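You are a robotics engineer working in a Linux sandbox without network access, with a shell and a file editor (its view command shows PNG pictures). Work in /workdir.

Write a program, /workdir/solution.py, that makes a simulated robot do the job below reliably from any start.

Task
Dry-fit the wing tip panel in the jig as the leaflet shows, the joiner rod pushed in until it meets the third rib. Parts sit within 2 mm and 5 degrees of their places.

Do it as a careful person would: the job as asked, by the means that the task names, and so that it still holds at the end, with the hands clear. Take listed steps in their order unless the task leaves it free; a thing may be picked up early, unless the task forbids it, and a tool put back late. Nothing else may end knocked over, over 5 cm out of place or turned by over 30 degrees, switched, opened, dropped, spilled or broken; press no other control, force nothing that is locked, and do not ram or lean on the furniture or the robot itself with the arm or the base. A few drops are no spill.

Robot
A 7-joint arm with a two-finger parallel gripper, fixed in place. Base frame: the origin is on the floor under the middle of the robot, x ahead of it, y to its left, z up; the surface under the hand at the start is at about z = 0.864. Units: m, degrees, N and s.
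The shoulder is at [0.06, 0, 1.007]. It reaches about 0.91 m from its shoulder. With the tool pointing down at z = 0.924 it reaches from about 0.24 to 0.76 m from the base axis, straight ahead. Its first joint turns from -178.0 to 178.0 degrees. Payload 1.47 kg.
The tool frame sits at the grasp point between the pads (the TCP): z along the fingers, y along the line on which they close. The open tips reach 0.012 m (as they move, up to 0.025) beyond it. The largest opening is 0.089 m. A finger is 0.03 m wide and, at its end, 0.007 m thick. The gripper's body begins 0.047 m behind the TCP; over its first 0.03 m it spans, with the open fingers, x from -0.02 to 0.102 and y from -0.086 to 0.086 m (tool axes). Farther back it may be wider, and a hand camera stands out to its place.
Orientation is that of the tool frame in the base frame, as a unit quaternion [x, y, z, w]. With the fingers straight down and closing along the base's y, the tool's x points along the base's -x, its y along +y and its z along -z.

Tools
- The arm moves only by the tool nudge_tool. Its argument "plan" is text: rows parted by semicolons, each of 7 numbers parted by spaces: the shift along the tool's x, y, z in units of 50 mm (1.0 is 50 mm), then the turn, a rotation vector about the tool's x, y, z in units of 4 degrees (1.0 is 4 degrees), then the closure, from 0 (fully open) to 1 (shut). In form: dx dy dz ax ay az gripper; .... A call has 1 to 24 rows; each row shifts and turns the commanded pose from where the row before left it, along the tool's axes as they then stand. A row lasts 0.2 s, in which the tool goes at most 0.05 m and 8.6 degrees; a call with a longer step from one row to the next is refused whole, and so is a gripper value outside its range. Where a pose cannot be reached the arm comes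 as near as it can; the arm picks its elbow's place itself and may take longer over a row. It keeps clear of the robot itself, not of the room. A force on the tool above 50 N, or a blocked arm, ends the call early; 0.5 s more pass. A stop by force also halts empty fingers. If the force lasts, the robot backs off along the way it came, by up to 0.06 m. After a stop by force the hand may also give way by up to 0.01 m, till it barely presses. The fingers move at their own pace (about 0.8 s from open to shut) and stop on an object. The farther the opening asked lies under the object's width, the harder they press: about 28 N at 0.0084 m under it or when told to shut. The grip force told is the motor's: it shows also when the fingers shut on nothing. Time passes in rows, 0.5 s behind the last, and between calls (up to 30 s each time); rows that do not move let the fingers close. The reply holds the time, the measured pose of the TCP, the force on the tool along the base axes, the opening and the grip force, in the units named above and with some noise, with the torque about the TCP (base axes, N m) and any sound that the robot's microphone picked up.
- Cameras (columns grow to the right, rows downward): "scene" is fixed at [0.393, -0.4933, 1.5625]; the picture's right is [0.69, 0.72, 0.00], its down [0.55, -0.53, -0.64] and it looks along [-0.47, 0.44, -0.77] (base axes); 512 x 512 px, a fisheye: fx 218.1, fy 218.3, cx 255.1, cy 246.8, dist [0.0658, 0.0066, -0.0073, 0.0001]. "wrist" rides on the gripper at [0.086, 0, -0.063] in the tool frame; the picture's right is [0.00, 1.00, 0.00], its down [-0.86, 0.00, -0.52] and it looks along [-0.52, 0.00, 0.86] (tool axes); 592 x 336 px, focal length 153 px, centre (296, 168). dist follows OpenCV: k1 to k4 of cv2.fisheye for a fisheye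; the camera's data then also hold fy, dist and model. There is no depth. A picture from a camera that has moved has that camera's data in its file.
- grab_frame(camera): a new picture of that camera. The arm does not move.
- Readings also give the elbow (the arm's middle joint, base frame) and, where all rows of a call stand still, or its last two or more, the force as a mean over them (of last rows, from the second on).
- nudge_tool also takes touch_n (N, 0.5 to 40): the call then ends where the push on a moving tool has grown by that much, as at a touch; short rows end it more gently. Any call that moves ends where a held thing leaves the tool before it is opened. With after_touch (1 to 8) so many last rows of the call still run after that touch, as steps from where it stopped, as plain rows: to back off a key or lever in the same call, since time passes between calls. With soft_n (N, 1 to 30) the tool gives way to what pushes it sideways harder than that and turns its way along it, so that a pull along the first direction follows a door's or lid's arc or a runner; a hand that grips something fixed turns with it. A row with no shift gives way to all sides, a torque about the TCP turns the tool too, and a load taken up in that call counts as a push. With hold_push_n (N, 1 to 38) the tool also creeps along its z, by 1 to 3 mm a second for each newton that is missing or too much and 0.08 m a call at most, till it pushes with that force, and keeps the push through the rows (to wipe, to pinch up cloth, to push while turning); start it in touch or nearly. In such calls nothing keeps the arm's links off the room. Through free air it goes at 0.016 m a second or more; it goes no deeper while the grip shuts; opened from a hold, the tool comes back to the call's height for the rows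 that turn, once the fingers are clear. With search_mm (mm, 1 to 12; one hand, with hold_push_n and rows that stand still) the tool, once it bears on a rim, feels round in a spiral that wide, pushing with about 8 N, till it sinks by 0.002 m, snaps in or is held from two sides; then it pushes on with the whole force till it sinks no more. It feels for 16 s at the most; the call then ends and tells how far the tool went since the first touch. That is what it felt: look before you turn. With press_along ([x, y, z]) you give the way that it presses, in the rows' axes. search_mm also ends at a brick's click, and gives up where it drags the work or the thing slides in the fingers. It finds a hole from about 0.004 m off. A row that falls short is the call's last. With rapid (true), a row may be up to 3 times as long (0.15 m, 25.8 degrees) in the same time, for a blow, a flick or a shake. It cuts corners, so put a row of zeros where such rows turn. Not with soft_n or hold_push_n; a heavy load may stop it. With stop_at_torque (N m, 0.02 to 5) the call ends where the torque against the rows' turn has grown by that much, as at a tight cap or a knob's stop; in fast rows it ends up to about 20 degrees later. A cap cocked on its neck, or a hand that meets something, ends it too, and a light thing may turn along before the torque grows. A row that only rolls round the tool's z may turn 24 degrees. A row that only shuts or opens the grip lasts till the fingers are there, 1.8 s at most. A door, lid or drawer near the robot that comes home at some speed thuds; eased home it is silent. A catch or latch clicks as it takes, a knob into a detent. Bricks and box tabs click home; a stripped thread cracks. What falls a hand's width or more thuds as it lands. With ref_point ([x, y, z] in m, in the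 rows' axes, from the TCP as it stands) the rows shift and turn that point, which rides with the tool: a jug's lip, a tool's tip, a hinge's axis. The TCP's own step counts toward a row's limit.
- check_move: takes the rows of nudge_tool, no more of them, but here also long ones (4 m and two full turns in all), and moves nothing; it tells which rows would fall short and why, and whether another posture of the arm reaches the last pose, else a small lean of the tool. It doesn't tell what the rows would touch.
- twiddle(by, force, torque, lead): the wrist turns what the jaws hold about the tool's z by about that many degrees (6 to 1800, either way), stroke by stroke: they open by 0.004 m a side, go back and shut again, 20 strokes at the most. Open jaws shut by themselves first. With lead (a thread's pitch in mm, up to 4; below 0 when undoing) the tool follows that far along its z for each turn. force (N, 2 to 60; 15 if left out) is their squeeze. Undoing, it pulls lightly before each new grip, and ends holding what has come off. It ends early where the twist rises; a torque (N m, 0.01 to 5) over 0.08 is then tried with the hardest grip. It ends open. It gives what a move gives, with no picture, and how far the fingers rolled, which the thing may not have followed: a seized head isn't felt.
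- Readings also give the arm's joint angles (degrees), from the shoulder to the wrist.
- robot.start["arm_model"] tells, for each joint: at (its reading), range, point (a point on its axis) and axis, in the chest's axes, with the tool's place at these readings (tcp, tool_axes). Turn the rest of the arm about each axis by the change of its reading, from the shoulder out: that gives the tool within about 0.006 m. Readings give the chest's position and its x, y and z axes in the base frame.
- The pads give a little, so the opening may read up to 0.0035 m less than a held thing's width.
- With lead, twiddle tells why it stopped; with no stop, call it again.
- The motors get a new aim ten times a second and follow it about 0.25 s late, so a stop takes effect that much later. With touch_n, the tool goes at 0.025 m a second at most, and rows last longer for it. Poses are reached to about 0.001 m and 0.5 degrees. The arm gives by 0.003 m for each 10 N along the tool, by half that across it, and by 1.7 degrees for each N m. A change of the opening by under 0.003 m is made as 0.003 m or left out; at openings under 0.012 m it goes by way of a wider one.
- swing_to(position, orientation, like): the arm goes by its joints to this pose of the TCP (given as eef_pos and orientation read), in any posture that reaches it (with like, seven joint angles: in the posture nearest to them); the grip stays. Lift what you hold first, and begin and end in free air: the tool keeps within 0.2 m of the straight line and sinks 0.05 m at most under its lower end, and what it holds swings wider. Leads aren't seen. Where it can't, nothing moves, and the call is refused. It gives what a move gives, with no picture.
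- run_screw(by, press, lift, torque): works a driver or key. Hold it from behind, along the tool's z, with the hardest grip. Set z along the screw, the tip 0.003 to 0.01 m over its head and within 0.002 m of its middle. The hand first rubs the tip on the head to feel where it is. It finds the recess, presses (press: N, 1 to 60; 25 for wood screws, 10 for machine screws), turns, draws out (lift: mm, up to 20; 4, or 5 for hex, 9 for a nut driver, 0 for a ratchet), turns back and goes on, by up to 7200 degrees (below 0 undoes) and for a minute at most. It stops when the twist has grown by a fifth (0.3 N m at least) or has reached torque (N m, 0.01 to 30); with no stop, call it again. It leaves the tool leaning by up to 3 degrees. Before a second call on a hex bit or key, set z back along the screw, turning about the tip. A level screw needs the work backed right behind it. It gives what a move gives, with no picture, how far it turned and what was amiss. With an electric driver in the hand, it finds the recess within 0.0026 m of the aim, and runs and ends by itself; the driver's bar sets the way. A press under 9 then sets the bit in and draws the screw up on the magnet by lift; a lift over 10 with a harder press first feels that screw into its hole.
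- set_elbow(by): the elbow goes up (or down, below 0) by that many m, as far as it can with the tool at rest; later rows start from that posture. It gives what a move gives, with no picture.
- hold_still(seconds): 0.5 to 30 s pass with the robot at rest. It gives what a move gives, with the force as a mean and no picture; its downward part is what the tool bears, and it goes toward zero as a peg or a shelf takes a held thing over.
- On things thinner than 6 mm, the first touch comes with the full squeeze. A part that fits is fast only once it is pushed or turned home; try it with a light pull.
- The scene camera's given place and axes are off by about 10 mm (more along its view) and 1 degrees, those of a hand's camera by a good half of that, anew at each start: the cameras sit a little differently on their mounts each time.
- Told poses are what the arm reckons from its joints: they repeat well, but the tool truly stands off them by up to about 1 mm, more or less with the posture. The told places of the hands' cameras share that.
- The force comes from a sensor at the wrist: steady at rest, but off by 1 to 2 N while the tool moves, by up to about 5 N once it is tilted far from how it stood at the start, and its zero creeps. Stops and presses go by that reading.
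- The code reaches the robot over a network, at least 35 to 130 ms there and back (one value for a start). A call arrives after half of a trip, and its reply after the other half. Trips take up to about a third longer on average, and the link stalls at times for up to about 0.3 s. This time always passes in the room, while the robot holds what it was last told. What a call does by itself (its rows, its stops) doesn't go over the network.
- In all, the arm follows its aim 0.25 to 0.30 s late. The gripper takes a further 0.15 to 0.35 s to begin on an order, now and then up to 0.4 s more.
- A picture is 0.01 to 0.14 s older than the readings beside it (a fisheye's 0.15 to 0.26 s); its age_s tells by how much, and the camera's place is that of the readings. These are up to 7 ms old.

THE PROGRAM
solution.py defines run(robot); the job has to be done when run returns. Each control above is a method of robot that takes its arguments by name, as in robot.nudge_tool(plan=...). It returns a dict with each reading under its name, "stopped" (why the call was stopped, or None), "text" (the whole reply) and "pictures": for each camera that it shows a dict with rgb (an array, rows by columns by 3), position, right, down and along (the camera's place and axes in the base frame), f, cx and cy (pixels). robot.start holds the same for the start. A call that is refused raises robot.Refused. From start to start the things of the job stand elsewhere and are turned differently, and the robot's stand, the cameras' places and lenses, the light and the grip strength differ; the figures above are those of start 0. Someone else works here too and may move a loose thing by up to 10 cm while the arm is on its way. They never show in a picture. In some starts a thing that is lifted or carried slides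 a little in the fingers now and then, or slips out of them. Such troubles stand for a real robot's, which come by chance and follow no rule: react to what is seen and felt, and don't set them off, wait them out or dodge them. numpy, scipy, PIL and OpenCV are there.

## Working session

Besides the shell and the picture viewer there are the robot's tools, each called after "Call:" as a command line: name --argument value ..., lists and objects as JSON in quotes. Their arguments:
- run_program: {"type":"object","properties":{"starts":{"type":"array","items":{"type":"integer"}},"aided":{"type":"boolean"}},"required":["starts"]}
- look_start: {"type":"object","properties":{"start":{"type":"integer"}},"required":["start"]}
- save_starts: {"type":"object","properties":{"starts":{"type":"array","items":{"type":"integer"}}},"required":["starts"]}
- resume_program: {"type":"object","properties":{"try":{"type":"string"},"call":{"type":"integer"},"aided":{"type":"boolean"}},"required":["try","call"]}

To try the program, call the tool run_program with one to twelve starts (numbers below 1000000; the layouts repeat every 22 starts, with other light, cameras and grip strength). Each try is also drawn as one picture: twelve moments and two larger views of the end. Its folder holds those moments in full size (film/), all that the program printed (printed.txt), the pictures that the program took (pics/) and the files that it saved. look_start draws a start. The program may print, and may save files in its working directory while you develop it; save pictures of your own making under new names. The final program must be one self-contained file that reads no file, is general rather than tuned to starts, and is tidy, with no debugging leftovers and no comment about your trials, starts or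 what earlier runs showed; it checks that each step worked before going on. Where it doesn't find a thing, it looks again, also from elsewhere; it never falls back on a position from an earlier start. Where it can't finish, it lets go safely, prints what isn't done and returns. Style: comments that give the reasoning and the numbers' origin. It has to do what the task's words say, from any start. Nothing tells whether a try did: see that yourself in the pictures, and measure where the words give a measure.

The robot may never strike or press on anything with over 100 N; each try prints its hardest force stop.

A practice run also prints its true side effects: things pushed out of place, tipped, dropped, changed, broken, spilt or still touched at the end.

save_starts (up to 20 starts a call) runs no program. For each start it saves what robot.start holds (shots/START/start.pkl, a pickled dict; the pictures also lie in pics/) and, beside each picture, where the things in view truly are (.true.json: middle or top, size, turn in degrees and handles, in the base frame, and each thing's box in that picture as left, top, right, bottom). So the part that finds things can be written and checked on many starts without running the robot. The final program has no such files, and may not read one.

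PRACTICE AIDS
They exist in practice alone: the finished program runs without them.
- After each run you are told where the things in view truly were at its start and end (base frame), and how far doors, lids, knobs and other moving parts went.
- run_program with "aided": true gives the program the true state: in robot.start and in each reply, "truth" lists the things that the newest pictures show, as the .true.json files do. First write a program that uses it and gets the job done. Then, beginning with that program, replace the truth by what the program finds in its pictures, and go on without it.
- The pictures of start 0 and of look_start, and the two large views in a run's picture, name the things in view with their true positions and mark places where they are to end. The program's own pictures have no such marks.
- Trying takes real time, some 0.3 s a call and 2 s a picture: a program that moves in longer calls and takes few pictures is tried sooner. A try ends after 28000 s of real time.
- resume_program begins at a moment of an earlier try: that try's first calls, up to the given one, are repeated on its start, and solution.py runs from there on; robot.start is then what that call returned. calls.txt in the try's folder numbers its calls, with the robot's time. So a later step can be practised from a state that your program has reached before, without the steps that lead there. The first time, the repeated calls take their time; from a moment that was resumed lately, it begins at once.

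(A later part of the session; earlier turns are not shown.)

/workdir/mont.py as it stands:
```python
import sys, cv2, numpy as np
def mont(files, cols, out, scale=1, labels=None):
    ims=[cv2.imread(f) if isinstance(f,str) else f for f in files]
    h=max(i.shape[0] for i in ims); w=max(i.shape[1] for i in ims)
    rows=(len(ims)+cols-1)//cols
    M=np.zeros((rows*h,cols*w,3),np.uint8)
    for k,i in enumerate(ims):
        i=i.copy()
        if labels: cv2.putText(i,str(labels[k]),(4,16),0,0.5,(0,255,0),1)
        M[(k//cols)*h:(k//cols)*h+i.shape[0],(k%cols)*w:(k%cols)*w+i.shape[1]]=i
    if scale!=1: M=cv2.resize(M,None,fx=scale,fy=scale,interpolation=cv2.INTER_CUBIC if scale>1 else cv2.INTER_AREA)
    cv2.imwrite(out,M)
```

```bash
cd /workdir; cat src/40_arm.py src/50_job.py
```

```text
# ---------------------------------------------------------------- moving

SHOULDER = np.array([60.0, 0.0])
FULL_OPENING = 88.8


def bearing(pose):
    """The direction from the shoulder to a pose."""
    x, y = pose[:2, 3] - SHOULDER
    return np.degrees(np.arctan2(y, x))


def wrist_turn(pose):
    """The hand's heading against the arm's; the last joint follows it, and ends at 175 degrees."""
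    return wrap(angles(pose)[0] - bearing(pose))


def spare_reach(pose):
    """What is left of the arm's length. By the arm model, the wrist lies 272 mm behind the fingertips
    and 76 mm nearer the shoulder, and upper arm and forearm make 649 mm."""
    up = pose[:3, 2]
    out = pose[:3, 3] + 272 * up - [*SHOULDER, 1007]
    across = out - (out @ up) * up
    return 649 - norm(out - 76 * across / norm(across))


def leaning(pose, swivel=None, least=0):
    """The pose, tilted back as far as it takes to reach it: about the y axis of the swivel frame,
    or else about the fingertips and straight toward the robot."""
    swivel = frame(*pose[:3, 3], bearing(pose)) if swivel is None else swivel
    for lean in range(least, 36):
        tilted = swivel @ frame(pitch=-lean) @ inv(swivel) @ pose
        if spare_reach(tilted) > 12:
            break
    return tilted


def above(pose, height):
    return frame(z=height) @ pose


class Arm:
    """Moves the hand frame. Rows count from the commanded pose, so that is kept as the aim."""

    def __init__(self, robot):
        self.robot = robot
        self.closure = 0.0
        self.note(robot.start)
        self.aim = self.pose
        self.camera = Camera(robot.start["pictures"]["wrist"], self.pose)

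    def note(self, reply):
        tool = np.eye(4)
        tool[:3, :3] = Rotation.from_quat(reply["orientation"]).as_matrix()
        tool[:3, 3] = 1000 * np.array(reply["eef_pos"])
        self.pose = tool @ inv(TOOL)
        self.opening = 1000 * reply["grip_width"]
        self.force = np.array(reply["contact_force"], float)
        self.torque = np.array(reply["torque"], float)
        self.reply = reply

    def look(self):
        picture = self.robot.grab_frame(camera="wrist")["pictures"]["wrist"]
        return View(self.camera, picture, self.pose, self.opening)

    def way_to(self, goal, stride):
        """Poses along the straight line; the wrist turns the way round that avoids its stop."""
        start, end = np.r_[self.aim[:3, 3], angles(self.aim)], np.r_[goal[:3, 3], angles(goal)]
        end[3] = start[3] + wrap(bearing(goal) - bearing(self.aim)) + wrist_turn(goal) - wrist_turn(self.aim)
        count = int(max(norm(end[:3] - start[:3]) / stride, np.abs(end[3:] - start[3:]).sum() / 8)) + 1
        return [frame(*pose) for pose in np.linspace(start, end, count + 1)[1:]]

    def plan(self, poses):
        rows = []
        for before, after in zip([self.aim, *poses], poses):
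            row = untwist(inv(before @ TOOL) @ after @ TOOL) / [50, 50, 50, 4, 4, 4]
            rows.append(" ".join(f"{value:.5f}" for value in (*row, self.closure)))
        return "; ".join(rows)

    def follow(self, poses, **options):
        """Runs through the poses, one row each. Tells why the robot stopped early, if it did."""
        for first in range(0, len(poses), 24):
            some = poses[first:first + 24]
            self.note(self.robot.nudge_tool(plan=self.plan(some), **options))
            if self.reply["stopped"]:
                # The hand gives way after a stop, so only its place tells where the commanded pose is now.
                self.aim = min([self.aim, *some], key=lambda pose: norm(pose[:3, 3] - self.pose[:3, 3])).copy()
                self.aim[:3, 3] = self.pose[:3, 3]
                return self.reply["stopped"]
            self.aim = some[-1]
        return None

    def go(self, goal, stride=40):
        """A move through free air."""
        stopped = self.follow(self.way_to(goal, stride))
        miss = untwist(inv(goal) @ self.pose)
        if stopped or norm(miss[:3]) > 4 or norm(miss[3:]) > 2:
            self.aim = self.pose
            raise Trouble(f"the arm did not get through ({stopped or 'out of reach'})")

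    def swing(self, goal, like=None):
        """A move by the joints, as a rule into the posture with the elbow up and the wrist unwound."""
        tool = goal @ TOOL
        like = like or [bearing(goal), 10, 0, 90, 0, 80, -wrist_turn(goal)]
        self.note(self.robot.swing_to(position=(tool[:3, 3] / 1000).tolist(), like=[float(angle) for angle in like],
                                      orientation=Rotation.from_matrix(tool[:3, :3]).as_quat().tolist()))
        self.aim = self.pose if self.reply["stopped"] else goal

    def square_up(self):
        """Each touch leaves some doubt about the commanded pose. A swing on the spot sets it anew."""
        self.swing(self.pose, self.reply["joint angles"])

    def rise(self, z, stride=40):
        if self.aim[2, 3] < z - 0.5:
            self.go(leaning(above(self.aim, z - self.aim[2, 3])), stride)

    def travel(self, goal, clear):
        """Up to a clear height, across and down."""
        self.rise(clear)
        self.go(leaning(above(goal, max(clear - goal[2, 3], 0))))
        if goal[2, 3] < clear and self.feel(goal, 6, 20):
            raise Trouble("the hand met something on its way down")

    def feel(self, goal, force, stride=5):
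        """Moves till the push has grown by that force; tells whether it met something."""
        return bool(self.follow(self.way_to(goal, stride), touch_n=force))

    def set_opening(self, opening):
        self.closure = float(np.clip(1 - opening / FULL_OPENING, 0, 1))

    def grip(self, opening):
        """Works the fingers with the arm at rest."""
        self.set_opening(opening)
        self.follow([self.aim] * 3)


# ---------------------------------------------------------------- the job

class Job:
    def __init__(self, robot):
        self.arm = Arm(robot)
        self.first_view = View(self.arm.camera, robot.start["pictures"]["wrist"], self.arm.pose, self.arm.opening)
        self.jig = None
        self.bench = BENCH_Z
        self.white = None                # the plan's colour in this camera
        self.stands = {}                 # the stands' poses as last seen, by name
        self.waiting = list(PARTS)       # parts that are still on their stands
        self.fitted = []                 # bodies in the jig's frame

    def jig_candidates(self):
        """White patches of the plan's size, from where the arm starts and then from all round."""
        arm, view = self.arm, self.first_view
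        for turn in (0, 0, 50, -100, 150, -200):
            if view is None:
                arm.swing(frame(*SHOULDER, BENCH_Z + 300, bearing(self.first_view.hand) + turn) @ frame(400))
                view = arm.look()
            plane = Map(view, [*SHOULDER, BENCH_Z + BOARD], 900)
            for contrast, pose in plane.patches(paper_white(plane.rgb), 330, 190, count=2):
                if contrast > 0.35 and norm(pose[:2, 3] - SHOULDER) < 750:
                    yield pose
            view = None

    def find_jig(self):
        arm = self.arm
        for rough in self.jig_candidates():
            arm.swing(frame(*rough[:2, 3], rough[2, 3] + 200, bearing(rough)) @ frame(-50))
            view = arm.look()
            plane = Map(view, rough[:3, 3], 330)
            rough = plane.patches(paper_white(plane.rgb), 330, 190)[0][1]
            # The blocks on the plan tell the root end from the tip.
            seen = max((self.spot_jig(view, rough @ frame(yaw=yaw), 3) for yaw in (0, 180)), key=lambda f: f.support)
            if seen.support > 0.55:
                return view, seen.pose
        raise Trouble("the jig is nowhere to be seen")

    def spot_jig(self, view, rough, turn):
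        pose, _ = comb(view, rough, alone(JIG), (12, 12, 12, 0, 0, turn), (1.5, 1.5, 3, 1, 1, 1))
        return fit([view], pose, alone(JIG), (5, 5, 5, 1, 1, 1), reaches=(3, 2, 1.5, 1.25))

    def survey(self):
        """Finds the jig, feels its height and measures the camera on it."""
        arm = self.arm
        view, rough = self.find_jig()
        views, seen = [view], [rough]
        rough = level(rough)
        arm.set_opening(0)
        for x, y, z, yaw in ((0, -10, 70, 0), (0, -10, 70, 180), (0, -10, 70, 90), (50, 0, 25, 90)):
            arm.go(rough @ frame(x, y, z, yaw))
            views.append(arm.look())
            found = self.spot_jig(views[-1], rough, 1)
            if found.support < 0.5:
                raise Trouble("the jig was lost from sight")
            seen.append(found.pose)
        if not arm.feel(rough @ frame(50, 0, -15, 90), 1.5):
            raise Trouble("the fingertips did not meet the plan")
        height = arm.pose[2, 3] + tip_height(arm.opening)
        self.jig = level(calibrate(arm.camera, views, seen, height))
        self.bench = height - BOARD
        self.white = np.median(Map(views[0], self.jig[:3, 3], 60).rgb, axis=(0, 1))
        arm.rise(height + 60)
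        arm.square_up()

    # ------------------------------------------------------------ finding the parts

    def load(self, stand):
        """A stand with the parts that are still on it."""
        bodies = [Body(part.shape, part.stored) for part in self.waiting if part.stand is stand]
        return bodies + (alone(stand.shape) if stand.shape else [])

    def spot(self, view, stand):
        """The poses at which a view seems to show that stand, the best first."""
        plane = Map(view, [*view.eye[:2, 3], self.bench + stand.height], 350)
        likeness = (stand_blue if stand.shape else balsa_pale)(plane.rgb / self.white)
        known = [(self.jig, (330, 190))] + [(self.stands[other.name], other.extent) for other in STANDS
                                            if other is not stand and other.name in self.stands]
        for pose, extent in known:
            likeness *= np.any(np.abs(carry(inv(pose), plane.points)[..., :2]) > np.divide(extent, 2), axis=-1)
        found = []
        for contrast, patch in plane.patches(likeness, *stand.patch):
            for yaw in stand.yaws if contrast > 0.12 else ():
                rough = level(patch, self.bench) @ frame(yaw=yaw)
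                pose, _ = comb(view, rough, self.load(stand), (18, 30, 0, 0, 0, 12), 2)
                found.append(fit([view], pose, self.load(stand), (4, 4, 0.3, 0.1, 0.1, 3), reaches=(3, 2, 1.5, 1.25)))
        return [seen.pose for seen in sorted(found, key=lambda seen: -seen.support) if seen.support > 0.68]

    def sightings(self, stand):
        """Where a stand may be: where it was seen last, then whatever shows from places round the jig."""
        arm = self.arm
        spots = [self.jig @ frame(x, y) for x, y in
                 ((0, -190), (270, -90), (-270, -130), (-330, -20), (-150, -220), (150, -220), (250, 40), (-430, -130))]
        if stand.name in self.stands:
            yield self.stands[stand.name]
            spots.insert(0, self.stands.pop(stand.name))
        for spot in spots:
            arm.set_opening(FULL_OPENING)
            arm.travel(leaning(frame(*spot[:2, 3], self.bench + 170, bearing(spot)) @ frame(-50)), self.bench + CLEAR)
            yield from self.spot(arm.look(), stand)[:2]

    def grip_on(self, part, pose):
        """The hand's pose on a part. The rod is taken by its nearer end. The tip block may lie any way
        round and far off; it is then taken low, with the camera outward, to be set down again nearer."""
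        if part is JOINER_ROD:
            return leaning(max((pose @ frame(yaw=yaw) @ part.grip for yaw in (0, 180)), key=spare_reach))
        grip = pose @ part.grip
        if part is BLOCK and (spare_reach(grip) < 12 or abs(wrist_turn(grip)) > 150):
            grip = min((pose @ frame(0, -10, 14, yaw) for yaw in (90, -90)), key=lambda grip: abs(wrist_turn(grip)))
        return leaning(grip)

    def locate(self, part):
        """Brings the hand over a part and gives the part's pose as seen from there."""
        arm, load = self.arm, self.load(part.stand)
        for rough in self.sightings(part.stand):
            arm.set_opening(part.width + (20 if part is BLOCK else 11))
            arm.travel(leaning(above(self.grip_on(part, rough @ part.stored), 45)), self.bench + CLEAR)
            view = arm.look()
            pose, _ = comb(view, rough, load, (8, 8, 0, 0, 0, 3), 1)
            stand = fit([view], pose, load, (3, 3, 1, 0.2, 0.2, 1))
            print(part.name, 'stand', six(inv(rough) @ stand.pose), stand.support)
            if stand.support > 0.6:
                self.stands[part.stand.name] = level(stand.pose, rough[2, 3])
                others = [Body(body.shape, stand.pose @ body.pose) for body in load if body.pose is not part.stored]
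                pose, _ = comb(view, stand.pose @ part.stored, alone(part.shape), (3, 1, 0, 0, 0, 0), 0.5, others)
                seen = fit([view], pose, alone(part.shape), (1, 1, 0.3, 0.3, 0.2, 0.5), others)
                print('   part', six(inv(stand.pose @ part.stored) @ seen.pose), seen.support, seen.spread)
                if seen.support > 0.35:
                    return level(seen.pose)
        raise Trouble(f"the {part.name} is nowhere to be seen")

    def pick(self, part):
        """Takes a part and lifts it clear. Gives its pose in the hand."""
        arm = self.arm
        pose = self.locate(part)
        grip = self.grip_on(part, pose)
        if part is JOINER_ROD and (inv(pose) @ grip)[0, 3] > 0:
            pose = pose @ frame(yaw=180)
        arm.go(leaning(above(grip, 28)))
        if arm.feel(grip, 3):
            raise Trouble(f"the fingers met something over the {part.name}")
        arm.grip(0)
        print('   grip', arm.opening, arm.force, six(inv(grip) @ arm.pose), 'on part', six(inv(pose) @ grip))
        # The jaws centre the part and square it; its place along and between them stays as it lay.
        hold = inv(pose) @ arm.pose
        yaw = 90 * round(angles(hold)[0] / 90)
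        x, _, z, _, pitch, _ = six(frame(yaw=-yaw) @ hold)
        held = inv(frame(yaw=yaw) @ frame(x, 0, z, pitch=pitch))
        self.waiting = [other for other in self.waiting if other is not part]
        arm.go(leaning(above(arm.aim, 25)), 8)
        arm.rise(self.bench + CLEAR)
        print('   lifted', arm.opening, arm.force)
        return held
```

```bash
cd /workdir; cat src/60_fit.py; cat dev/lib.py
```

```text
    # ------------------------------------------------------------ setting parts into the jig

    def present(self, part, held, place, height):
        """Holds a part over its place and looks at it, and at the jig, from there. The arm's small
        errors change with its posture, so both are taken from this one picture."""
        arm = self.arm
        arm.travel(leaning(above(self.jig @ place, height) @ inv(held)), self.bench + CLEAR)
        view = arm.look()
        seen = fit([view], view.hand, [Body(part.shape, held)], (1, 0.4, 0.4, 0.3, 0.4, 0.3))
        print('   in hand', untwist(inv(view.hand) @ seen.pose), seen.support, arm.opening)
        load = Body(part.shape, seen.pose @ held)
        built = [Body(body.shape, self.jig @ body.pose) for body in self.fitted]
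        jig = fit([view], self.jig, alone(JIG), (1, 1, 0.5, 0.1, 0.1, 0.3), [load, *built])
        print('   jig', untwist(inv(self.jig) @ jig.pose), jig.support)
        return view, level(jig.pose, self.jig[2, 3]), inv(view.hand) @ load.pose

    def offset(self, goal, held):
        return untwist(inv(goal) @ self.arm.pose @ held)

    def sweep(self, about, move, force=4):
        """Bears lightly on what is in the way and slides to and fro, so that an edge drops into its gap.
        Move is a shift and turn in the frame about; the slide ends where the gap's wall stops it."""
        arm = self.arm
        start = above(arm.aim, -1)
        arm.follow([start])
        poses = [about @ twist(share * np.array(move, float)) @ inv(about) @ start
                 for share in (0.5, 1, 0.5, 0, -0.5, -1, -0.5, 0)]
        stopped = arm.follow(poses, touch_n=force)
        print('      sweep', move, bool(stopped), about[:3, :3].T @ arm.force)

    def seat(self, goal, held, stages, within=1.2):
        """Lowers a held part straight down till it is within that much of its goal. The stages tell
        how to search at each height that it may stop at: (lowest height, frame, moves)."""
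        arm = self.arm
        for attempt in range(12):
            height = self.offset(goal, held)[2]
            touched = arm.feel(above(arm.aim, within - height - 3), 2 if attempt < 2 else 3.5)
            height = self.offset(goal, held)[2]
            print('    down', touched, self.offset(goal, held), goal[:3, :3].T @ arm.force, goal[:3, :3].T @ arm.torque)
            if height < within:
                return
            about, moves = next((about, moves) for lowest, about, moves in stages if height > lowest)
            self.sweep(goal @ about, moves[attempt % len(moves)])
        raise Trouble("it does not go down")

    def release(self, part, place):
        arm = self.arm
        arm.grip(part.width + 10)
        self.fitted.append(Body(part.shape, place))
        self.withdraw()

    def withdraw(self):
        arm = self.arm
        arm.aim = arm.pose
        arm.go(leaning(above(arm.aim, 25)), 10)
        arm.rise(self.bench + CLEAR)
        arm.square_up()

    def press(self, point, rubs):
        """Feels with the shut fingertips whether a part's top lies at that point of the jig, and rubs
        it to and fro while it stands higher. The hand leans, so only the rear edge of the tips bears."""
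        arm, spot = self.arm, self.jig @ frame(*point, 90)
        hand = leaning(spot @ frame(7, 0, -tip_height(0), 90), spot, least=12)
        arm.set_opening(0)
        arm.travel(leaning(above(hand, 14)), self.bench + CLEAR)
        arm.go(above(hand, 9))
        print('   press', point)
        self.seat(self.jig @ frame(*point), inv(hand) @ self.jig @ frame(*point), [(0, frame(), rubs)])
        self.withdraw()

    def fit_spar(self):
        arm, part, place = self.arm, MAIN_SPAR, frame(0, SPAR_Y)
        view, jig, held = self.present(part, self.pick(part), place, 30)
        goal = jig @ place
        # The root post is taller than the stop at the tip, so the spar can be run up to it first.
        arm.go(goal @ frame(3, 0, 30) @ inv(held))
        arm.feel(goal @ frame(3, 0, 14) @ inv(held), 2)
        arm.feel(goal @ frame(-4, 0, 14) @ inv(held), 1.5)
        print('    post', self.offset(goal, held))
        arm.go(goal @ frame(self.offset(goal, held)[0] + 0.5, 0, 14) @ inv(held))
        self.seat(goal, held, [(0, frame(), [(2, 0, 0, 0, 0, 0), (0, 2, 0, 0, 0, 0)])])
        self.release(part, place)

    def fit_edge(self):
        arm, part, place = self.arm, EDGE, frame(0, 72)
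        # Front edge first: tilted like that it comes down behind the front guides with its tail still high.
        tilt = frame(0, -11.5, 2.2, roll=7) @ frame(0, 13)
        view, jig, held = self.present(part, self.pick(part), place @ tilt, 12)
        goal = jig @ place @ tilt
        arm.go(above(goal, 8) @ inv(held))
        self.seat(goal, held, [(0, frame(), [(2.5, 0, 0, 0, 0, 0)])], 0.7)
        arm.feel(jig @ frame(0, -5) @ inv(jig) @ arm.aim, 4)
        print('    guides', self.offset(goal, held), goal[:3, :3].T @ arm.force, goal[:3, :3].T @ arm.torque)
        self.release(part, place)
        for x in (-100, 100):
            self.press((x, 75, 3.7), [(0, 2.5, 0, 0, 0, 0), (2.5, 0, 0, 0, 0, 0)])

    def fit_rib(self, part, station):
        arm, place = self.arm, frame(station, RIB_Y)
        view, jig, held = self.present(part, self.pick(part), place, 24)
        # Spar and trailing edge have some play, so the rib is aimed at slot and notch as they lie.
        others = [Body(part.shape, view.hand @ held), Body(JIG, jig)] + [Body(b.shape, jig @ b.pose) for b in self.fitted[2:]]
        spar, edge = (fit([view], jig @ body.pose, alone(body.shape), (0.6, 0.3, 0.2, 0.2, 0.05, 0.15), others)
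                      for body in self.fitted[:2])
        slot, notch = carry(inv(jig) @ spar.pose, [station, 0, 0]), carry(inv(jig) @ edge.pose, [station, -10, 0])
        print('   slot', slot - [station, SPAR_Y, 0], spar.support, 'notch', notch - [station, 62, 0], edge.support)
        yaw = -np.degrees(np.arctan2(*(notch - slot)[:2]))
        goal = jig @ frame(*slot[:2], 0, yaw) @ frame(0, 25)
        arm.go(above(goal, 22) @ inv(held))
        self.seat(goal, held, [(13, frame(), [(2.5, 0, 0, 0, 0, 0)]),
                               (0, frame(0, -25), [(0, 2, 0, 0, 0, 0), (0, 0, 0, 0, 0, 1.5)])])
        self.release(part, place)

    def fit_block(self):
        arm, part, place = self.arm, BLOCK, frame(137, RIB_Y)
        held = self.pick(part)
        if norm(untwist(held @ part.grip)) > 4:
            # The floor of the emptied rib holder is free and within easy reach, so it is taken afresh there.
            rest = self.stands[RIBS.name] @ frame(0, -6, 7.7)
            rest = max((rest @ frame(yaw=yaw) for yaw in (90, -90)), key=lambda pose: (inv(self.jig) @ pose @ inv(held))[0, 0])
            arm.travel(above(rest, 20) @ inv(held), self.bench + CLEAR)
            arm.look()
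            arm.feel(above(rest, -8) @ inv(held), 2)
            print('    staged', self.offset(rest, held))
            arm.grip(part.width + 20)
            self.withdraw()
            self.stands[BARE.name] = rest
            self.waiting.append(part)
            held = self.pick(part)
        view, jig, held = self.present(part, held, frame(3) @ place, 32)
        goal = jig @ place
        # The last rib stands higher than the spar, so the block can be run up to it first.
        arm.feel(goal @ frame(3, 0, 21) @ inv(held), 2)
        arm.feel(goal @ frame(-4, 0, 21) @ inv(held), 2)
        print('    rib', self.offset(goal, held))
        arm.go(goal @ frame(self.offset(goal, held)[0] + 0.5, 0, 21) @ inv(held))
        # One finger comes down on that rib, which leaves the block to slide the rest of the way.
        rest = 27 + (inv(part.grip) @ inv(held))[2, 3] * -1 - part.grip[2, 3]
        self.seat(goal, held, [(14, frame(), [(0, 2, 0, 0, 0, 0)]),
                               (0, frame(0, -25), [(1.5, 0, 0, 0, 0, 0), (0, 0, 0, 0, 0, 1.5), (0, 1.5, 0, 0, 0, 0)])], rest + 1)
        arm.go(above(arm.aim, 1))
        self.release(part, place)
        self.press((138, -33, 27), [(2, 0, 0, 0, 0, 0), (0, 0, 0, 0, 0, 2), (0, 2, 0, 0, 0, 0)])

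    def fit_stick(self, part, place):
        arm = self.arm
        view, jig, held = self.present(part, self.pick(part), place, 22)
        goal = jig @ place
        arm.go(above(goal, 12) @ inv(held))
        self.seat(goal, held, [(0, frame(), [(0, 2, 0, 0, 0, 0), (2.5, 0, 0, 0, 0, 0), (0, 0, 0, 0, 0, 1)])])
        self.release(part, place)

    def thread(self, line, held, face, pivot):
        """Feeds the rod's tip through the bore in the rib with that face, pecking round its rim if need be."""
        arm = self.arm
        start = line @ frame(face - 68) @ inv(held)
        for peck in range(40):
            y, z = 0.5 * np.sqrt(peck) * np.array([np.cos(2.4 * peck), np.sin(2.4 * peck)])
            lever = face - pivot
            swivel = line @ frame(pivot)
            aside = swivel @ frame(yaw=np.degrees(y / lever), pitch=-np.degrees(z / lever)) @ inv(swivel)
            arm.follow(arm.way_to(aside @ start, 5))
            touched = arm.feel(aside @ line @ frame(face - 65 + 7) @ inv(held), 2)
            print('    peck', round(y, 1), round(z, 1), touched, untwist(inv(line) @ arm.pose @ held @ frame(65)) - [face, 0, 0, 0, 0, 0], line[:3, :3].T @ arm.force)
            if (inv(line) @ arm.pose @ held @ frame(65))[0, 3] > face + 4:
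                return
        raise Trouble("the rod does not find the bore")

    def fit_rod(self):
        arm, part = self.arm, JOINER_ROD
        held = self.pick(part)
        # The rod is round, so the hand can lean about it to reach the far end of the jig.
        first = self.jig @ frame(-202, *BORE)
        roll = angles(inv(first) @ leaning(above(first, 10) @ inv(held), above(first, 10) @ frame(yaw=90)) @ held)[2]
        print('   roll', roll)
        view, jig, held = self.present(part, held, frame(-202, *BORE, roll=roll), 5)
        line = jig @ frame(0, *BORE)
        held = held @ frame(roll=-roll)
        self.thread(line, held, -126.5, -255)
        arm.feel(arm.aim @ held @ frame(40) @ inv(held), 3)
        self.thread(line, held, -76.5, -125)
        arm.feel(arm.aim @ held @ frame(-180 - (inv(line) @ arm.pose)[0, 3]) @ inv(held), 3)
        print('    fed', six(inv(line) @ arm.pose @ held @ frame(65)))
        arm.grip(22)
        arm.go(line @ frame(-28) @ inv(line) @ arm.aim, 10)
        arm.grip(0)
        pusher = leaning(line @ frame(-208, 4, -6), line @ frame(-208, 0, 0, 90))
        arm.go(pusher)
        arm.feel(line @ frame(41) @ inv(line) @ pusher, 3)
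        print('    pushed', six(inv(line) @ arm.pose @ frame(15.7)))
        arm.go(line @ frame(-12) @ inv(line) @ arm.aim, 10)
        self.withdraw()
# offline access to the program's parts
import sys, glob, pickle, json, time
sys.path.insert(0,'/workdir')
from mont import mont
exec(compile(''.join(open(_f).read() for _f in sorted(glob.glob('/workdir/src/[1-7]*.py'))),'src','exec'))
np.set_printoptions(precision=2,suppress=True,linewidth=170)
def old(run,k,cam=None):
    d=pickle.load(open(glob.glob(f'/workdir/runs/{run}*/*_{k:02d}.pkl')[0],'rb'))
    T=np.eye(4); T[:3,:3]=d['R']; T[:3,3]=d['eef']*1000; hand=T@inv(TOOL)
    if cam is None: cam=Camera(d,hand)
    return View(cam,d,hand,d['w']*1000)
class FakeRobot:
    def __init__(s,n): s.start=pickle.load(open(f'/workdir/shots/{n}/start.pkl','rb'))
def paint(view,groups=(),scale=2,gamma=.7,others=()):
    im=cv2.resize(view.image[...,::-1],None,fx=scale,fy=scale,interpolation=cv2.INTER_CUBIC); im=(255*np.clip(im,0,1)**gamma).astype(np.uint8)
    cols=[(0,255,0),(255,0,255),(255,255,0),(0,0,255),(0,255,255)]
    for k,(pose,parts) in enumerate(groups):
        p,n=view.outline(pose,parts,others,1.5)
        for q in (view.pixels(carry(pose,p))+.5)*scale-.5: im[int(round(q[1])),int(round(q[0]))]=cols[k%5]
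    return im
def six(p): return np.r_[p[:3,3],angles(p)]
def runlog(run,start):
    d=glob.glob(f'/workdir/runs/{run:03d}_start{start}')[0]; L=pickle.load(open(d+'/log.pkl','rb')); L['dir']=d
    L['files']=sorted(f for f in glob.glob(d+'/pics/*_wrist.png') if not f.endswith('000_wrist.png')); return L
def getview(L,k,cam=None):
    e=L['views'][k]; f=L['files'][k]; pic=json.load(open(f[:-3]+'json')); pic['rgb']=cv2.imread(f)[...,::-1].copy()
    if cam is None:
        cam=Camera(pic,e['hand']); cam.told,cam.mount,cam.focal,cam.centre=e['told'],e['mount'],e['focal'],e['centre']
    return View(cam,pic,e['hand'],e['opening'])
def dimfit(items,par,build,prior=1.0,sigma=(1,1,1,.3,.3,.3),reaches=(2,1.5,1.25,1.25),others=()):
    """items: list of [view,pose]; build(par)->parts. Fits the dims and each view's pose."""
    keys=list(par); p0=np.array([par[k] for k in keys],float); x=p0.copy(); G=[it[1] for it in items]
    def E(x):
        out=[]
        for part in build(dict(zip(keys,x))): out.append(carry(part.pose,np.vstack([q.edges[:,:2] for q in part.shape])))
        return np.vstack(out)
    pr=np.array([prior.get(k,1.0) if isinstance(prior,dict) else prior for k in keys])
    for reach in reaches:
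        parts=build(dict(zip(keys,x))); E0=E(x); dE=np.stack([(E(x+.01*e)-E0)/.01 for e in np.eye(len(x))],-1)
        n=len(x); N=n+6*len(items); H=np.zeros((N,N)); b=np.zeros(N); res=[]
        for i,it in enumerate(items):
            v=it[0]; it[1]=fit([v],it[1],parts,sigma,others,reaches=(reach,)).pose; pose=it[1]
            P,nr=v.outline(pose,parts,others)
            d=E0[:,1]-E0[:,0]; t=np.clip(np.einsum('nej,ej->ne',P[:,None]-E0[None,:,0],d)/((d*d).sum(1)+1e-9),0,1)
            k=norm(E0[None,:,0]+t[...,None]*d-P[:,None],axis=2).argmin(1); t=t[np.arange(len(P)),k][:,None,None]
            px,J6=slopes(lambda s:v.pixels(carry(pose@twist(s),P)),6); J6=np.einsum('ni,nij->nj',nr,J6)
            Jd=np.einsum('nj,njk->nk',J6[:,:3],(1-t)*dE[k,0]+t*dE[k,1]); o,w=v.nearest_edges(px,nr,reach); res.append(o[w>.3])
            w=w/(1+(o/(reach/3))**2)/.4**2; J=np.c_[Jd,J6]; ix=np.r_[:n,n+6*i:n+6*i+6]
            H[np.ix_(ix,ix)]+=J.T@(w[:,None]*J); b[ix]+=J.T@(w*o)
            h=1/np.array(sigma)**2; H[ix[n:],ix[n:]]+=h; b[ix[n:]]-=h*untwist(inv(G[i])@pose)
        H[range(n),range(n)]+=1/pr**2; b[:n]-=(x-p0)/pr**2; s=np.linalg.solve(H,b); x+=s[:n]
        for i,it in enumerate(items): it[1]=it[1]@twist(s[n+6*i:n+6*i+6])
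    print('mad',1.48*np.median(np.abs(np.concatenate(res))))
    r=dict(zip(keys,x)); print({k:round(float(v),2) for k,v in r.items()}); return r
def survey3():
    V=[old('006',0)]; cam=V[0].camera; V+=[old('006',k,cam) for k in range(1,61)]
    J=frame(267,523,880,-45); seen=[fit([v],comb(v,J,alone(JIG),(9,9,6,0,0,0),(1.5,1.5,2,1,1,1))[0],alone(JIG),[5,5,5,1,1,1],reaches=(3,2,1.5,1.25)).pose for v in V[:30]]
    J=calibrate(cam,V[:30],seen,880.3); print(six(J),untwist(inv(cam.told)@cam.mount)); return V,J
def views3():
    m,J=pickle.load(open('/workdir/dev/cal3.pkl','rb')); V=[old('006',0)]; cam=V[0].camera; cam.mount=m
    return V+[old('006',k,cam) for k in range(1,61)],J
def crop(v,im,pose,w=130,h=70,scale=4):
    c=v.pixels(pose[:3,3][None])[0]; x=int(np.clip(c[0]-w/2,0,592-w))*scale; y=int(np.clip(c[1]-h/2,0,336-h))*scale; return im[y:y+h*scale,x:x+w*scale]
def truth(n):
    T={}
    for f in glob.glob(f'/workdir/shots/{n}/pics/*.true.json'):
        for t in json.load(open(f))['things']: T.setdefault(t['name'],t)
    return T
def handof(c):
    T=np.eye(4); T[:3,:3]=Rotation.from_quat(c['orientation']).as_matrix(); T[:3,3]=1000*np.array(c['eef_pos']); return T@inv(TOOL)
```

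```bash
cd /workdir; ls runs | tail -30; for s in 5; do cat runs/022_start$s/notes.txt; done
```

```text
011_start8
011_start9
012_start0
012_start20
012_start8
013_start2
014_start0
014_start20
014_start8
015_start8
016_start8
017_start0
017_start8
018_start8
019_start8
020_start8
021_start1
021_start2
021_start3
021_start4
021_start5
021_start6
021_start7
021_start9
022_start1
022_start2
022_start3
022_start5
022_start6
022_start9
KEEP survey t 27.7
main spar stand [ 0.05  0.74 -0.51  0.01  0.17  0.66] 0.78
   part [ 0.1   0.24 -0.26 -0.05 -0.07  0.88] 0.95 [0.1  0.06 0.21 0.19 0.13 0.02]
   grip 2.8 [-0.3  0.3  0.5] [-0.22  0.16 -0.3  -0.15 -0.03  0.25] on part [-50.   -0.    9.5 180.    0.    0. ]
   lifted 2.8 [-0.4  0.4  0.4]
   in hand [ 0.04 -0.11 -0.46  0.29  0.08  0.09] 0.9 2.8
   jig [-0.31  0.03  0.16  0.13  0.09  0.01] 0.9
    post [-0.39 -0.07 13.53 -0.25 -0.22  0.18]
    down True [-0.38  0.36  6.63 -0.25 -0.22  0.18] [-0.28  0.14  0.4 ] [-0.02 -0.04  0.  ]
      sweep (2, 0, 0, 0, 0, 0) False [0.64 0.21 0.3 ]
    down False [-0.3   0.21 -0.54 -0.04 -0.13  0.03] [-0.42  0.    1.8 ] [-0.   -0.2  -0.02]
KEEP spar t 61.9
trailing edge stand [ 0.37  0.12 -0.71 -0.    0.05 -0.03] 0.76
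   part [-0.07  0.08  0.24 -0.02  0.05  0.46] 0.98 [0.09 0.03 0.18 0.24 0.09 0.03]
   grip 26.0 [-0.5 -0.1  0.6] [ 0.13  0.24 -0.08 -0.17  0.    0.  ] on part [ 50.    0.   -1.2 180.    0.    0. ]
   lifted 26.0 [-0.6  0.1 -0.2]
   in hand [ 0.09  0.02  0.42 -0.48 -0.42  0.2 ] 0.88 26.0
   jig [ 0.22 -0.13 -0.2   0.25 -0.01  0.06] 0.81
    down True [ 0.02  0.4   0.48 -0.15  0.3  -0.1 ] [-0.57 -0.14  1.13] [ 0.03  0.01 -0.  ]
    guides [ 0.42 -1.8   0.28 -0.27 -0.   -0.08] [-0.7   0.96 -0.32] [ 0.06 -0.1   0.03]
   press (-100, 75, 3.7)
    down True [-0.15 -0.3  -0.72 -0.23 -0.22 -0.08] [-0.64 -0.78  0.8 ] [ 0.01 -0.13 -0.01]
   press (100, 75, 3.7)
    down False [ 0.11  0.79 -0.83  0.03 -0.24 -0.08] [-0.71 -0.42  0.6 ] [ 0.06 -0.11 -0.01]
KEEP edge t 108.8
rib 2 of the holder stand [ 0.24  0.34  0.04  0.07 -0.04  0.34] 0.82
   part [-0.16 -0.01  0.15 -0.1  -0.14 -0.08] 0.61 [0.07 0.29 0.28 0.28 0.18 0.06]
   grip 2.8 [-0.6 -0.1  0.5] [-0.08  0.12 -0.67 -0.08  0.1   0.19] on part [ -0.   0.   6.  90. -10.   0.]
   lifted 2.8 [-0.7  0.3 -0.1]
   in hand [-0.06  0.2   0.09 -0.23 -0.05  0.04] 0.73 2.8
   jig [-0.09  0.01 -0.38  0.18  0.09  0.01] 0.83
   slot [-0.99  0.4  -0.4 ] 0.89 notch [ 0.1  -0.18  0.04] 0.89
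    down True [-0.05  0.5   7.42 -0.18 -0.23  0.09] [-0.63 -0.5   0.6 ] [ 0.06 -0.1  -0.01]
      sweep (0, 2, 0, 0, 0, 0) False [-0.56 -0.71  0.9 ]
    down True [ 0.07  0.02  7.11 -0.29 -0.19  0.1 ] [-0.7  -0.29  0.7 ] [ 0.03 -0.11 -0.01]
      sweep (0, 0, 0, 0, 0, 1.5) False [-0.56 -0.15  0.3 ]
    down True [-0.01  0.27  5.42 -0.09 -0.01  0.  ] [ 0.   -0.14  0.3 ] [-0.01 -0.05  0.01]
      sweep (0, 2, 0, 0, 0, 0) True [-0.56 -0.57  0.4 ]
    down True [-0.08  0.05  3.62 -0.09 -0.01  0.  ] [-0.56 -0.43  0.4 ] [ 0.04 -0.11 -0.01]
      sweep (0, 0, 0, 0, 0, 1.5) False [0.  0.  0.4]
    down True [-0.12  0.03  2.53  0.01 -0.04 -0.15] [-0.14 -0.43  0.1 ] [ 0.05 -0.05  0.01]
      sweep (0, 2, 0, 0, 0, 0) True [-0.21 -0.36  1.2 ]
    down True [-0.09  0.61  0.74  0.16  0.02 -0.14] [-0.42 -0.29  0.4 ] [ 0.01 -0.09 -0.01]
KEEP rib1 t 161.5
rib 5 of the holder stand [ 0.19 -0.37  0.13  0.02 -0.05  0.44] 0.83
   part [ 0.05  0.03  0.08  0.08 -0.28 -0.07] 0.73 [0.06 0.28 0.27 0.28 0.17 0.06]
   grip 2.8 [-0.6 -0.1  0. ] [ 0.79 -0.37 -0.04 -0.13 -0.02  0.14] on part [  0.   0.   6.  90. -10.   0.]
   lifted 2.8 [-0.3 -0.3 -0.1]
   in hand [ 0.18  0.25  0.12  0.03 -0.08 -0.1 ] 0.74 2.8
   jig [-0.22  0.01 -0.21  0.21  0.08  0.01] 0.8
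   slot [-1.04  0.42 -0.25] 0.89 notch [ 0.13 -0.52  0.09] 0.59
    down True [-0.09  0.21  7.23  0.09  0.03  0.06] [-0.63 -0.5   0.1 ] [ 0.06 -0.13 -0.01]
      sweep (0, 2, 0, 0, 0, 0) False [-0.42 -0.29  0.1 ]
    down True [ 0.29  0.11 -0.58 -0.12  0.11  0.07] [-0.56 -0.71  0.8 ] [ 0.1  -0.1  -0.02]
KEEP rib2 t 188.7
rib 1 of the holder stand [-0.3   0.28  0.01  0.01 -0.03  0.51] 0.84
   part [ 0.17  0.14  0.03  0.18 -0.23  0.03] 0.8 [0.08 0.24 0.26 0.27 0.17 0.08]
   grip 3.2 [-0.8  0.5  0.3] [ 0.18 -0.12 -0.1   0.19  0.1   0.19] on part [ -0.   0.   6.  90. -10.   0.]
   lifted 3.2 [-0.1  0.   0.3]
   in hand [-0.13  0.08  0.01 -0.07  0.01  0.07] 0.81 3.2
   jig [-0.15  0.2   0.05  0.23  0.01 -0.01] 0.76
   slot [-0.5   0.14 -0.3 ] 0.91 notch [ 0.11 -0.1   0.19] 0.53
    down True [0.37 1.09 7.86 0.31 0.03 0.26] [-0.21 -0.21  0.3 ] [ 0.01 -0.04 -0.01]
      sweep (0, 2, 0, 0, 0, 0) True [ 0.   -1.13  1.2 ]
    down True [0.23 0.81 7.56 0.31 0.03 0.26] [-0.21 -0.64  0.8 ] [ 0.01 -0.05  0.01]
      sweep (0, 0, 0, 0, 0, 1.5) False [-0.06 -2.62  3.6 ]
    down True [ 0.17  0.47  6.84  0.08 -0.21 -0.12] [-0.28 -0.28  0.6 ] [ 0.01 -0.05  0.  ]
      sweep (0, 2, 0, 0, 0, 0) False [ 0.29 -1.41  0.5 ]
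    down True [-0.04  0.68  2.44  0.08 -0.21 -0.12] [-0.07 -0.78  0.2 ] [ 0.01 -0.05  0.  ]
      sweep (0, 0, 0, 0, 0, 1.5) False [-1.12 -3.26  0.9 ]
    down True [-0.16  0.49 -0.17 -0.15  0.13 -0.09] [-0.28 -1.7   0.4 ] [ 0.02 -0.05 -0.01]
KEEP rib3 t 226.2
rib 3 of the holder stand [ 1.11 -0.35 -0.34  0.09 -0.32  0.4 ] 0.82
   part [ 0.04  0.14 -0.07  0.09 -0.23 -0.06] 0.81 [0.08 0.25 0.27 0.28 0.17 0.07]
   grip 3.2 [-0.2  0.   0.2] [ 0.8   0.02 -0.6  -0.02 -0.13  0.12] on part [  0.  -0.   6.  90. -10.   0.]
   lifted 3.2 [-0.4 -0.1  0.5]
   in hand [-0.08  0.06  0.03 -0.21 -0.    0.06] 0.78 3.2
   jig [-0.01 -0.15 -0.21  0.21  0.   -0.01] 0.76
   slot [-0.64  0.41 -0.38] 0.92 notch [-0.09 -0.34  0.09] 0.55
    down True [ 0.35  0.39  7.17  0.11 -0.11  0.23] [-0.56 -0.71  0.5 ] [ 0.01 -0.09 -0.01]
      sweep (0, 2, 0, 0, 0, 0) False [-0.28 -0.14  0.1 ]
    down False [-0.12  0.37 -1.03  0.21 -0.16  0.33] [-0.56 -0.28  1.4 ] [-0.04 -0.07  0.  ]
KEEP rib4 t 253.3
rib 4 of the holder stand [-0.38  0.28 -0.43  0.08 -0.14  0.34] 0.8
   part [ 0.06 -0.22  0.02  0.08 -0.22  0.01] 0.87 [0.07 0.26 0.26 0.27 0.16 0.07]
   grip 3.2 [-0.7 -0.1  0.2] [ 0.03 -0.11 -0.2   0.14  0.15 -0.05] on part [  0.   0.   6.  90. -10.   0.]
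   lifted 3.2 [-0.2  0.4  0.6]
   in hand [-0.89  0.02  0.04  0.06  0.03  0.07] 0.79 3.2
   jig [ 0.09 -0.06 -0.15  0.23 -0.02 -0.  ] 0.75
   slot [-0.17  0.3  -0.41] 0.89 notch [-0.51 -0.23  0.21] 0.52
    down True [ 0.37  0.08  7.15 -0.15 -0.16 -0.06] [-0.15 -0.99  0.6 ] [-0.03 -0.03  0.01]
      sweep (0, 2, 0, 0, 0, 0) False [-0.93 -1.76  0.6 ]
    down True [ 0.55 -0.62  5.85 -0.   -0.1  -0.05] [-0.36 -1.48  0.6 ] [-0.01 -0.06  0.  ]
      sweep (0, 0, 0, 0, 0, 1.5) False [-0.24 -4.74  1.1 ]
    down False [ 0.19 -0.69 -0.45 -0.   -0.1  -0.05] [-0.31 -5.09  2.2 ] [-0.07 -0.04 -0.01]
KEEP rib5 t 284.0
rib 6 of the holder stand [ 0.27 -0.12 -1.02 -0.06  0.19  0.34] 0.69
   part [ 0.04 -0.37  0.   -0.05 -0.17 -0.07] 0.72 [0.08 0.33 0.28 0.28 0.17 0.08]
   grip 3.2 [-0.7 -0.1  0.5] [ 0.42 -0.05 -0.26  0.22 -0.21  0.01] on part [  0.   0.   6.  90. -10.   0.]
   lifted 3.2 [-0.3  0.5 -0.1]
   in hand [-0.17 -0.05  0.03 -0.44  0.    0.12] 0.78 3.2
   jig [ 0.38 -0.11 -0.07  0.16  0.03 -0.01] 0.72
   slot [ 0.87  0.51 -0.28] 0.91 notch [-0.4   0.22  0.24] 0.57
    down True [ 0.5  -0.09 15.68 -0.06  0.01 -0.18] [-0.99 -0.27  1.4 ] [-0.02 -0.13 -0.02]
      sweep (2.5, 0, 0, 0, 0, 0) False [-1.49 -0.05  0.4 ]
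    down True [-0.13  0.83  6.88 -0.07 -0.   -0.07] [-0.92 -0.34  1.2 ] [ 0.01 -0.12 -0.02]
      sweep (0, 0, 0, 0, 0, 1.5) False [-1.42 -0.12  3.3 ]
    down True [-0.23  0.56  6.37 -0.17  0.03  0.04] [-0.99 -0.27  1.  ] [-0.02 -0.11 -0.03]
      sweep (0, 2, 0, 0, 0, 0) False [-1.94 -2.02  1.1 ]
    down True [-0.31 -0.35  4.57 -0.17  0.04 -0.07] [-1.36 -0.9   0.9 ] [ 0.01 -0.09 -0.03]
      sweep (0, 0, 0, 0, 0, 1.5) False [-1.75 -3.51  1.7 ]
    down False [-0.14 -0.19 -1.02  0.   -0.16  0.06] [-1.63 -4.93  3.  ] [-0.07 -0.13 -0.04]
KEEP rib6 t 323.7
tip block stand [-0.83  3.31 -2.49 -0.16  0.35 -0.02] 0.93
   part [-0.06  0.02 -0.1  -0.01  0.21  0.01] 0.93 [0.06 0.14 0.23 0.21 0.15 0.06]
   grip 19.6 [0.  0.3 1. ] [-0.13 -0.6  -0.21 -0.25 -0.04  0.01] on part [ -0.   -10.    14.   -89.95  -3.74  -1.43]
   lifted 19.6 [-0.7  0.5  0.3]
    staged [-0.34  0.5   0.02  0.03 -0.08  0.16]
tip block stand [-0.27 -2.   -0.09  0.22  0.01 -0.22] 1.0
   part [ 0.01 -0.03 -0.05 -0.01 -0.   -0.37] 1.0 [0.08 0.09 0.23 0.23 0.19 0.07]
   grip 19.6 [-0.2  0.3  0.6] [ 0.5   0.05 -0.5   0.2  -0.06 -0.1 ] on part [  0.  -22.   20.5  90.    0.    0. ]
   lifted 19.6 [-0.3  0.3  0.7]
   in hand [ 0.18 -0.01  0.04  0.06  0.87 -0.29] 0.91 19.6
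   jig [ 0.18  0.04  0.07  0.2  -0.02  0.06] 0.8
    rib [-2.36  0.51 20.63 -0.04 -0.19  0.07]
    down True [-1.42 -0.45  6.65  0.01 -0.08 -0.04] [-0.57  0.    0.8 ] [-0.  -0.1  0. ]
   press (138, -33, 27)
    down True [-0.26  0.17 -0.72 -0.12 -0.18 -0.08] [-0.71 -0.85  1.3 ] [ 0.05 -0.12 -0.01]
KEEP block t 403.2
leading edge dowel stand [-0.94 -0.49 -0.55  0.    0.01  0.35] 0.71
   part [ 0.29 -0.26 -0.1  -0.44 -0.05  0.02] 0.69 [0.1  0.11 0.3  0.3  0.2  0.06]
   grip 5.5 [-0.7 -0.1  0.4] [ 0.83 -0.15 -0.23  0.29  0.13  0.02] on part [-39.5    1.04  -4.89 180.     0.   -12.  ]
   lifted 5.5 [-1.1  0.5  0.4]
   in hand [-0.09 -0.02  0.13 -0.01 -0.2  -0.  ] 0.67 5.5
   jig [-0.33  0.21 -0.14  0.17  0.07  0.01] 0.83
    down True [-0.2   0.12 -0.3  -0.03 -0.12  0.19] [-0.57 -0.14  0.9 ] [ 0.02 -0.09  0.01]
KEEP nose t 424.2
top spar stand [ 0.37  0.3  -0.73 -0.06  0.2   0.25] 0.9
   part [ 0.31 -0.01  0.09  0.01  0.07  0.02] 1.0 [0.13 0.04 0.27 0.27 0.17 0.02]
   grip 6.4 [-0.3  0.3  0.8] [ 0.78 -0.28 -0.12 -0.14 -0.07  0.15] on part [-39.5   0.   -1.  180.    0.    0. ]
   lifted 6.4 [-0.3  0.8  0.7]
   in hand [-0.08  0.03  0.47 -0.13 -0.41  0.05] 0.97 6.4
   jig [-0.18 -0.02  0.02  0.1   0.03  0.  ] 0.83
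    down True [-0.74 -0.52  7.8  -0.11 -0.    0.  ] [-0.42  0.14  0.6 ] [-0.02 -0.08  0.01]
      sweep (0, 2, 0, 0, 0, 0) False [-0.43 -0.56  0.8 ]
    down True [-0.95 -0.11  5.29 -0.04  0.15  0.15] [-0.43 -0.71  0.9 ] [-0.01 -0.06  0.06]
      sweep (2.5, 0, 0, 0, 0, 0) False [0.42 0.14 0.4 ]
    down True [-0.8   0.35 -0.01 -0.04  0.14  0.  ] [-0.07  0.21  1.4 ] [-0.04 -0.05  0.01]
KEEP cap t 451.8
joiner rod stand [-0.05 -0.64 -0.87 -0.07  0.08 -0.12] 0.8
   part [ 0.42  0.01 -0.13 -0.03 -0.05  0.01] 0.98 [0.28 0.03 0.27 0.3  0.2  0.05]
   grip 9.9 [-0.1  0.2  0.9] [ 0.41 -0.5  -0.68  0.24 -0.11  0.03] on part [-63.   0.  -5.  -0.   0.   0.]
   lifted 9.9 [-0.6  0.   0.7]
   roll 0.0
   in hand [-1.1   0.04 -0.39 -0.03  0.74 -0.16] 0.98 9.9
   jig [-0.38  0.09 -0.61  0.   -0.02 -0.02] 0.91
    peck 0.0 0.0 True [ 0.86  0.14 -0.25 -0.13  0.19 -0.05] [-1.49 -0.07  0.8 ]
    peck -0.4 0.3 False [ 6.83 -0.46 -0.59 -0.25 -0.11 -0.2 ] [-1.06 -0.21  0.7 ]
    peck 0.0 0.0 True [ 1.27 -0.39 -1.05 -0.21 -0.22 -0.2 ] [-1.56 -0.28  0.5 ]
    peck -0.4 0.3 True [ 0.89  0.51  0.31 -0.25 -0.11 -0.2 ] [-1.63 -0.21  0.4 ]
    peck 0.1 -0.7 True [ 1.14  0.23 -0.48  0.01  0.75  0.21] [-1.27 -0.42  0.4 ]
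    peck 0.5 0.7 True [ 1.07  0.31  0.62  0.11 -0.7   0.68] [-1.34 -0.07  0.6 ]
    peck -1.0 -0.2 True [ 1.06 -0.7  -0.32  0.03  0.13 -1.17] [-1.77 -0.49  0.4 ]
    peck 0.9 -0.6 True [ 1.07  1.15 -0.46 -0.29  0.87  1.18] [-1.77 -0.49  0.6 ]
    peck -0.3 1.2 True [ 1.11 -0.06  0.75 -0.02 -1.25 -0.3 ] [-1.06 -0.07  0.7 ]
    peck -0.6 -1.2 True [ 1.07 -1.17 -1.17 -0.03  1.47 -0.71] [-0.42 -0.14  0.7 ]
    peck 1.3 0.5 True [ 1.2   2.26  0.48 -0.05 -0.64  1.8 ] [-1.27 -0.7   0.7 ]
    peck -1.4 0.6 True [ 0.86 -0.51  0.55 -0.07 -0.53 -1.33] [-1.56  0.    0.5 ]
    peck 0.7 -1.4 True [ 2.13  0.48 -2.4  -0.01  1.98  0.68] [-0.5  -0.21  0.5 ]
    peck 0.5 1.6 True [ 1.15  0.6   1.57  0.13 -1.93  0.68] [-1.56 -0.28  0.5 ]
    peck -1.5 -0.9 True [ 0.73 -1.72  0.16 -0.06  0.96 -1.69] [-1.56 -0.14  1.  ]
    peck 1.8 -0.4 True [ 0.92  2.26 -1.16 -0.17  0.55  2.02] [-1.06 -0.21  0.5 ]
    peck -1.1 1.5 True [ 1.18 -0.94  1.89 -0.16 -1.81 -0.97] [-1.49 -0.07  0.9 ]
    peck -0.2 -1.9 False [ 6.26  0.43 -2.66 -0.01  2.6  -0.3 ] [-0.92 -0.21  0.8 ]
    fed [-52.49   0.04  -4.26  -0.3    2.6   -0.01]
    pushed [-154.59    4.52   -5.67   -0.14   -0.11    0.04]
KEEP rod t 537.3
```

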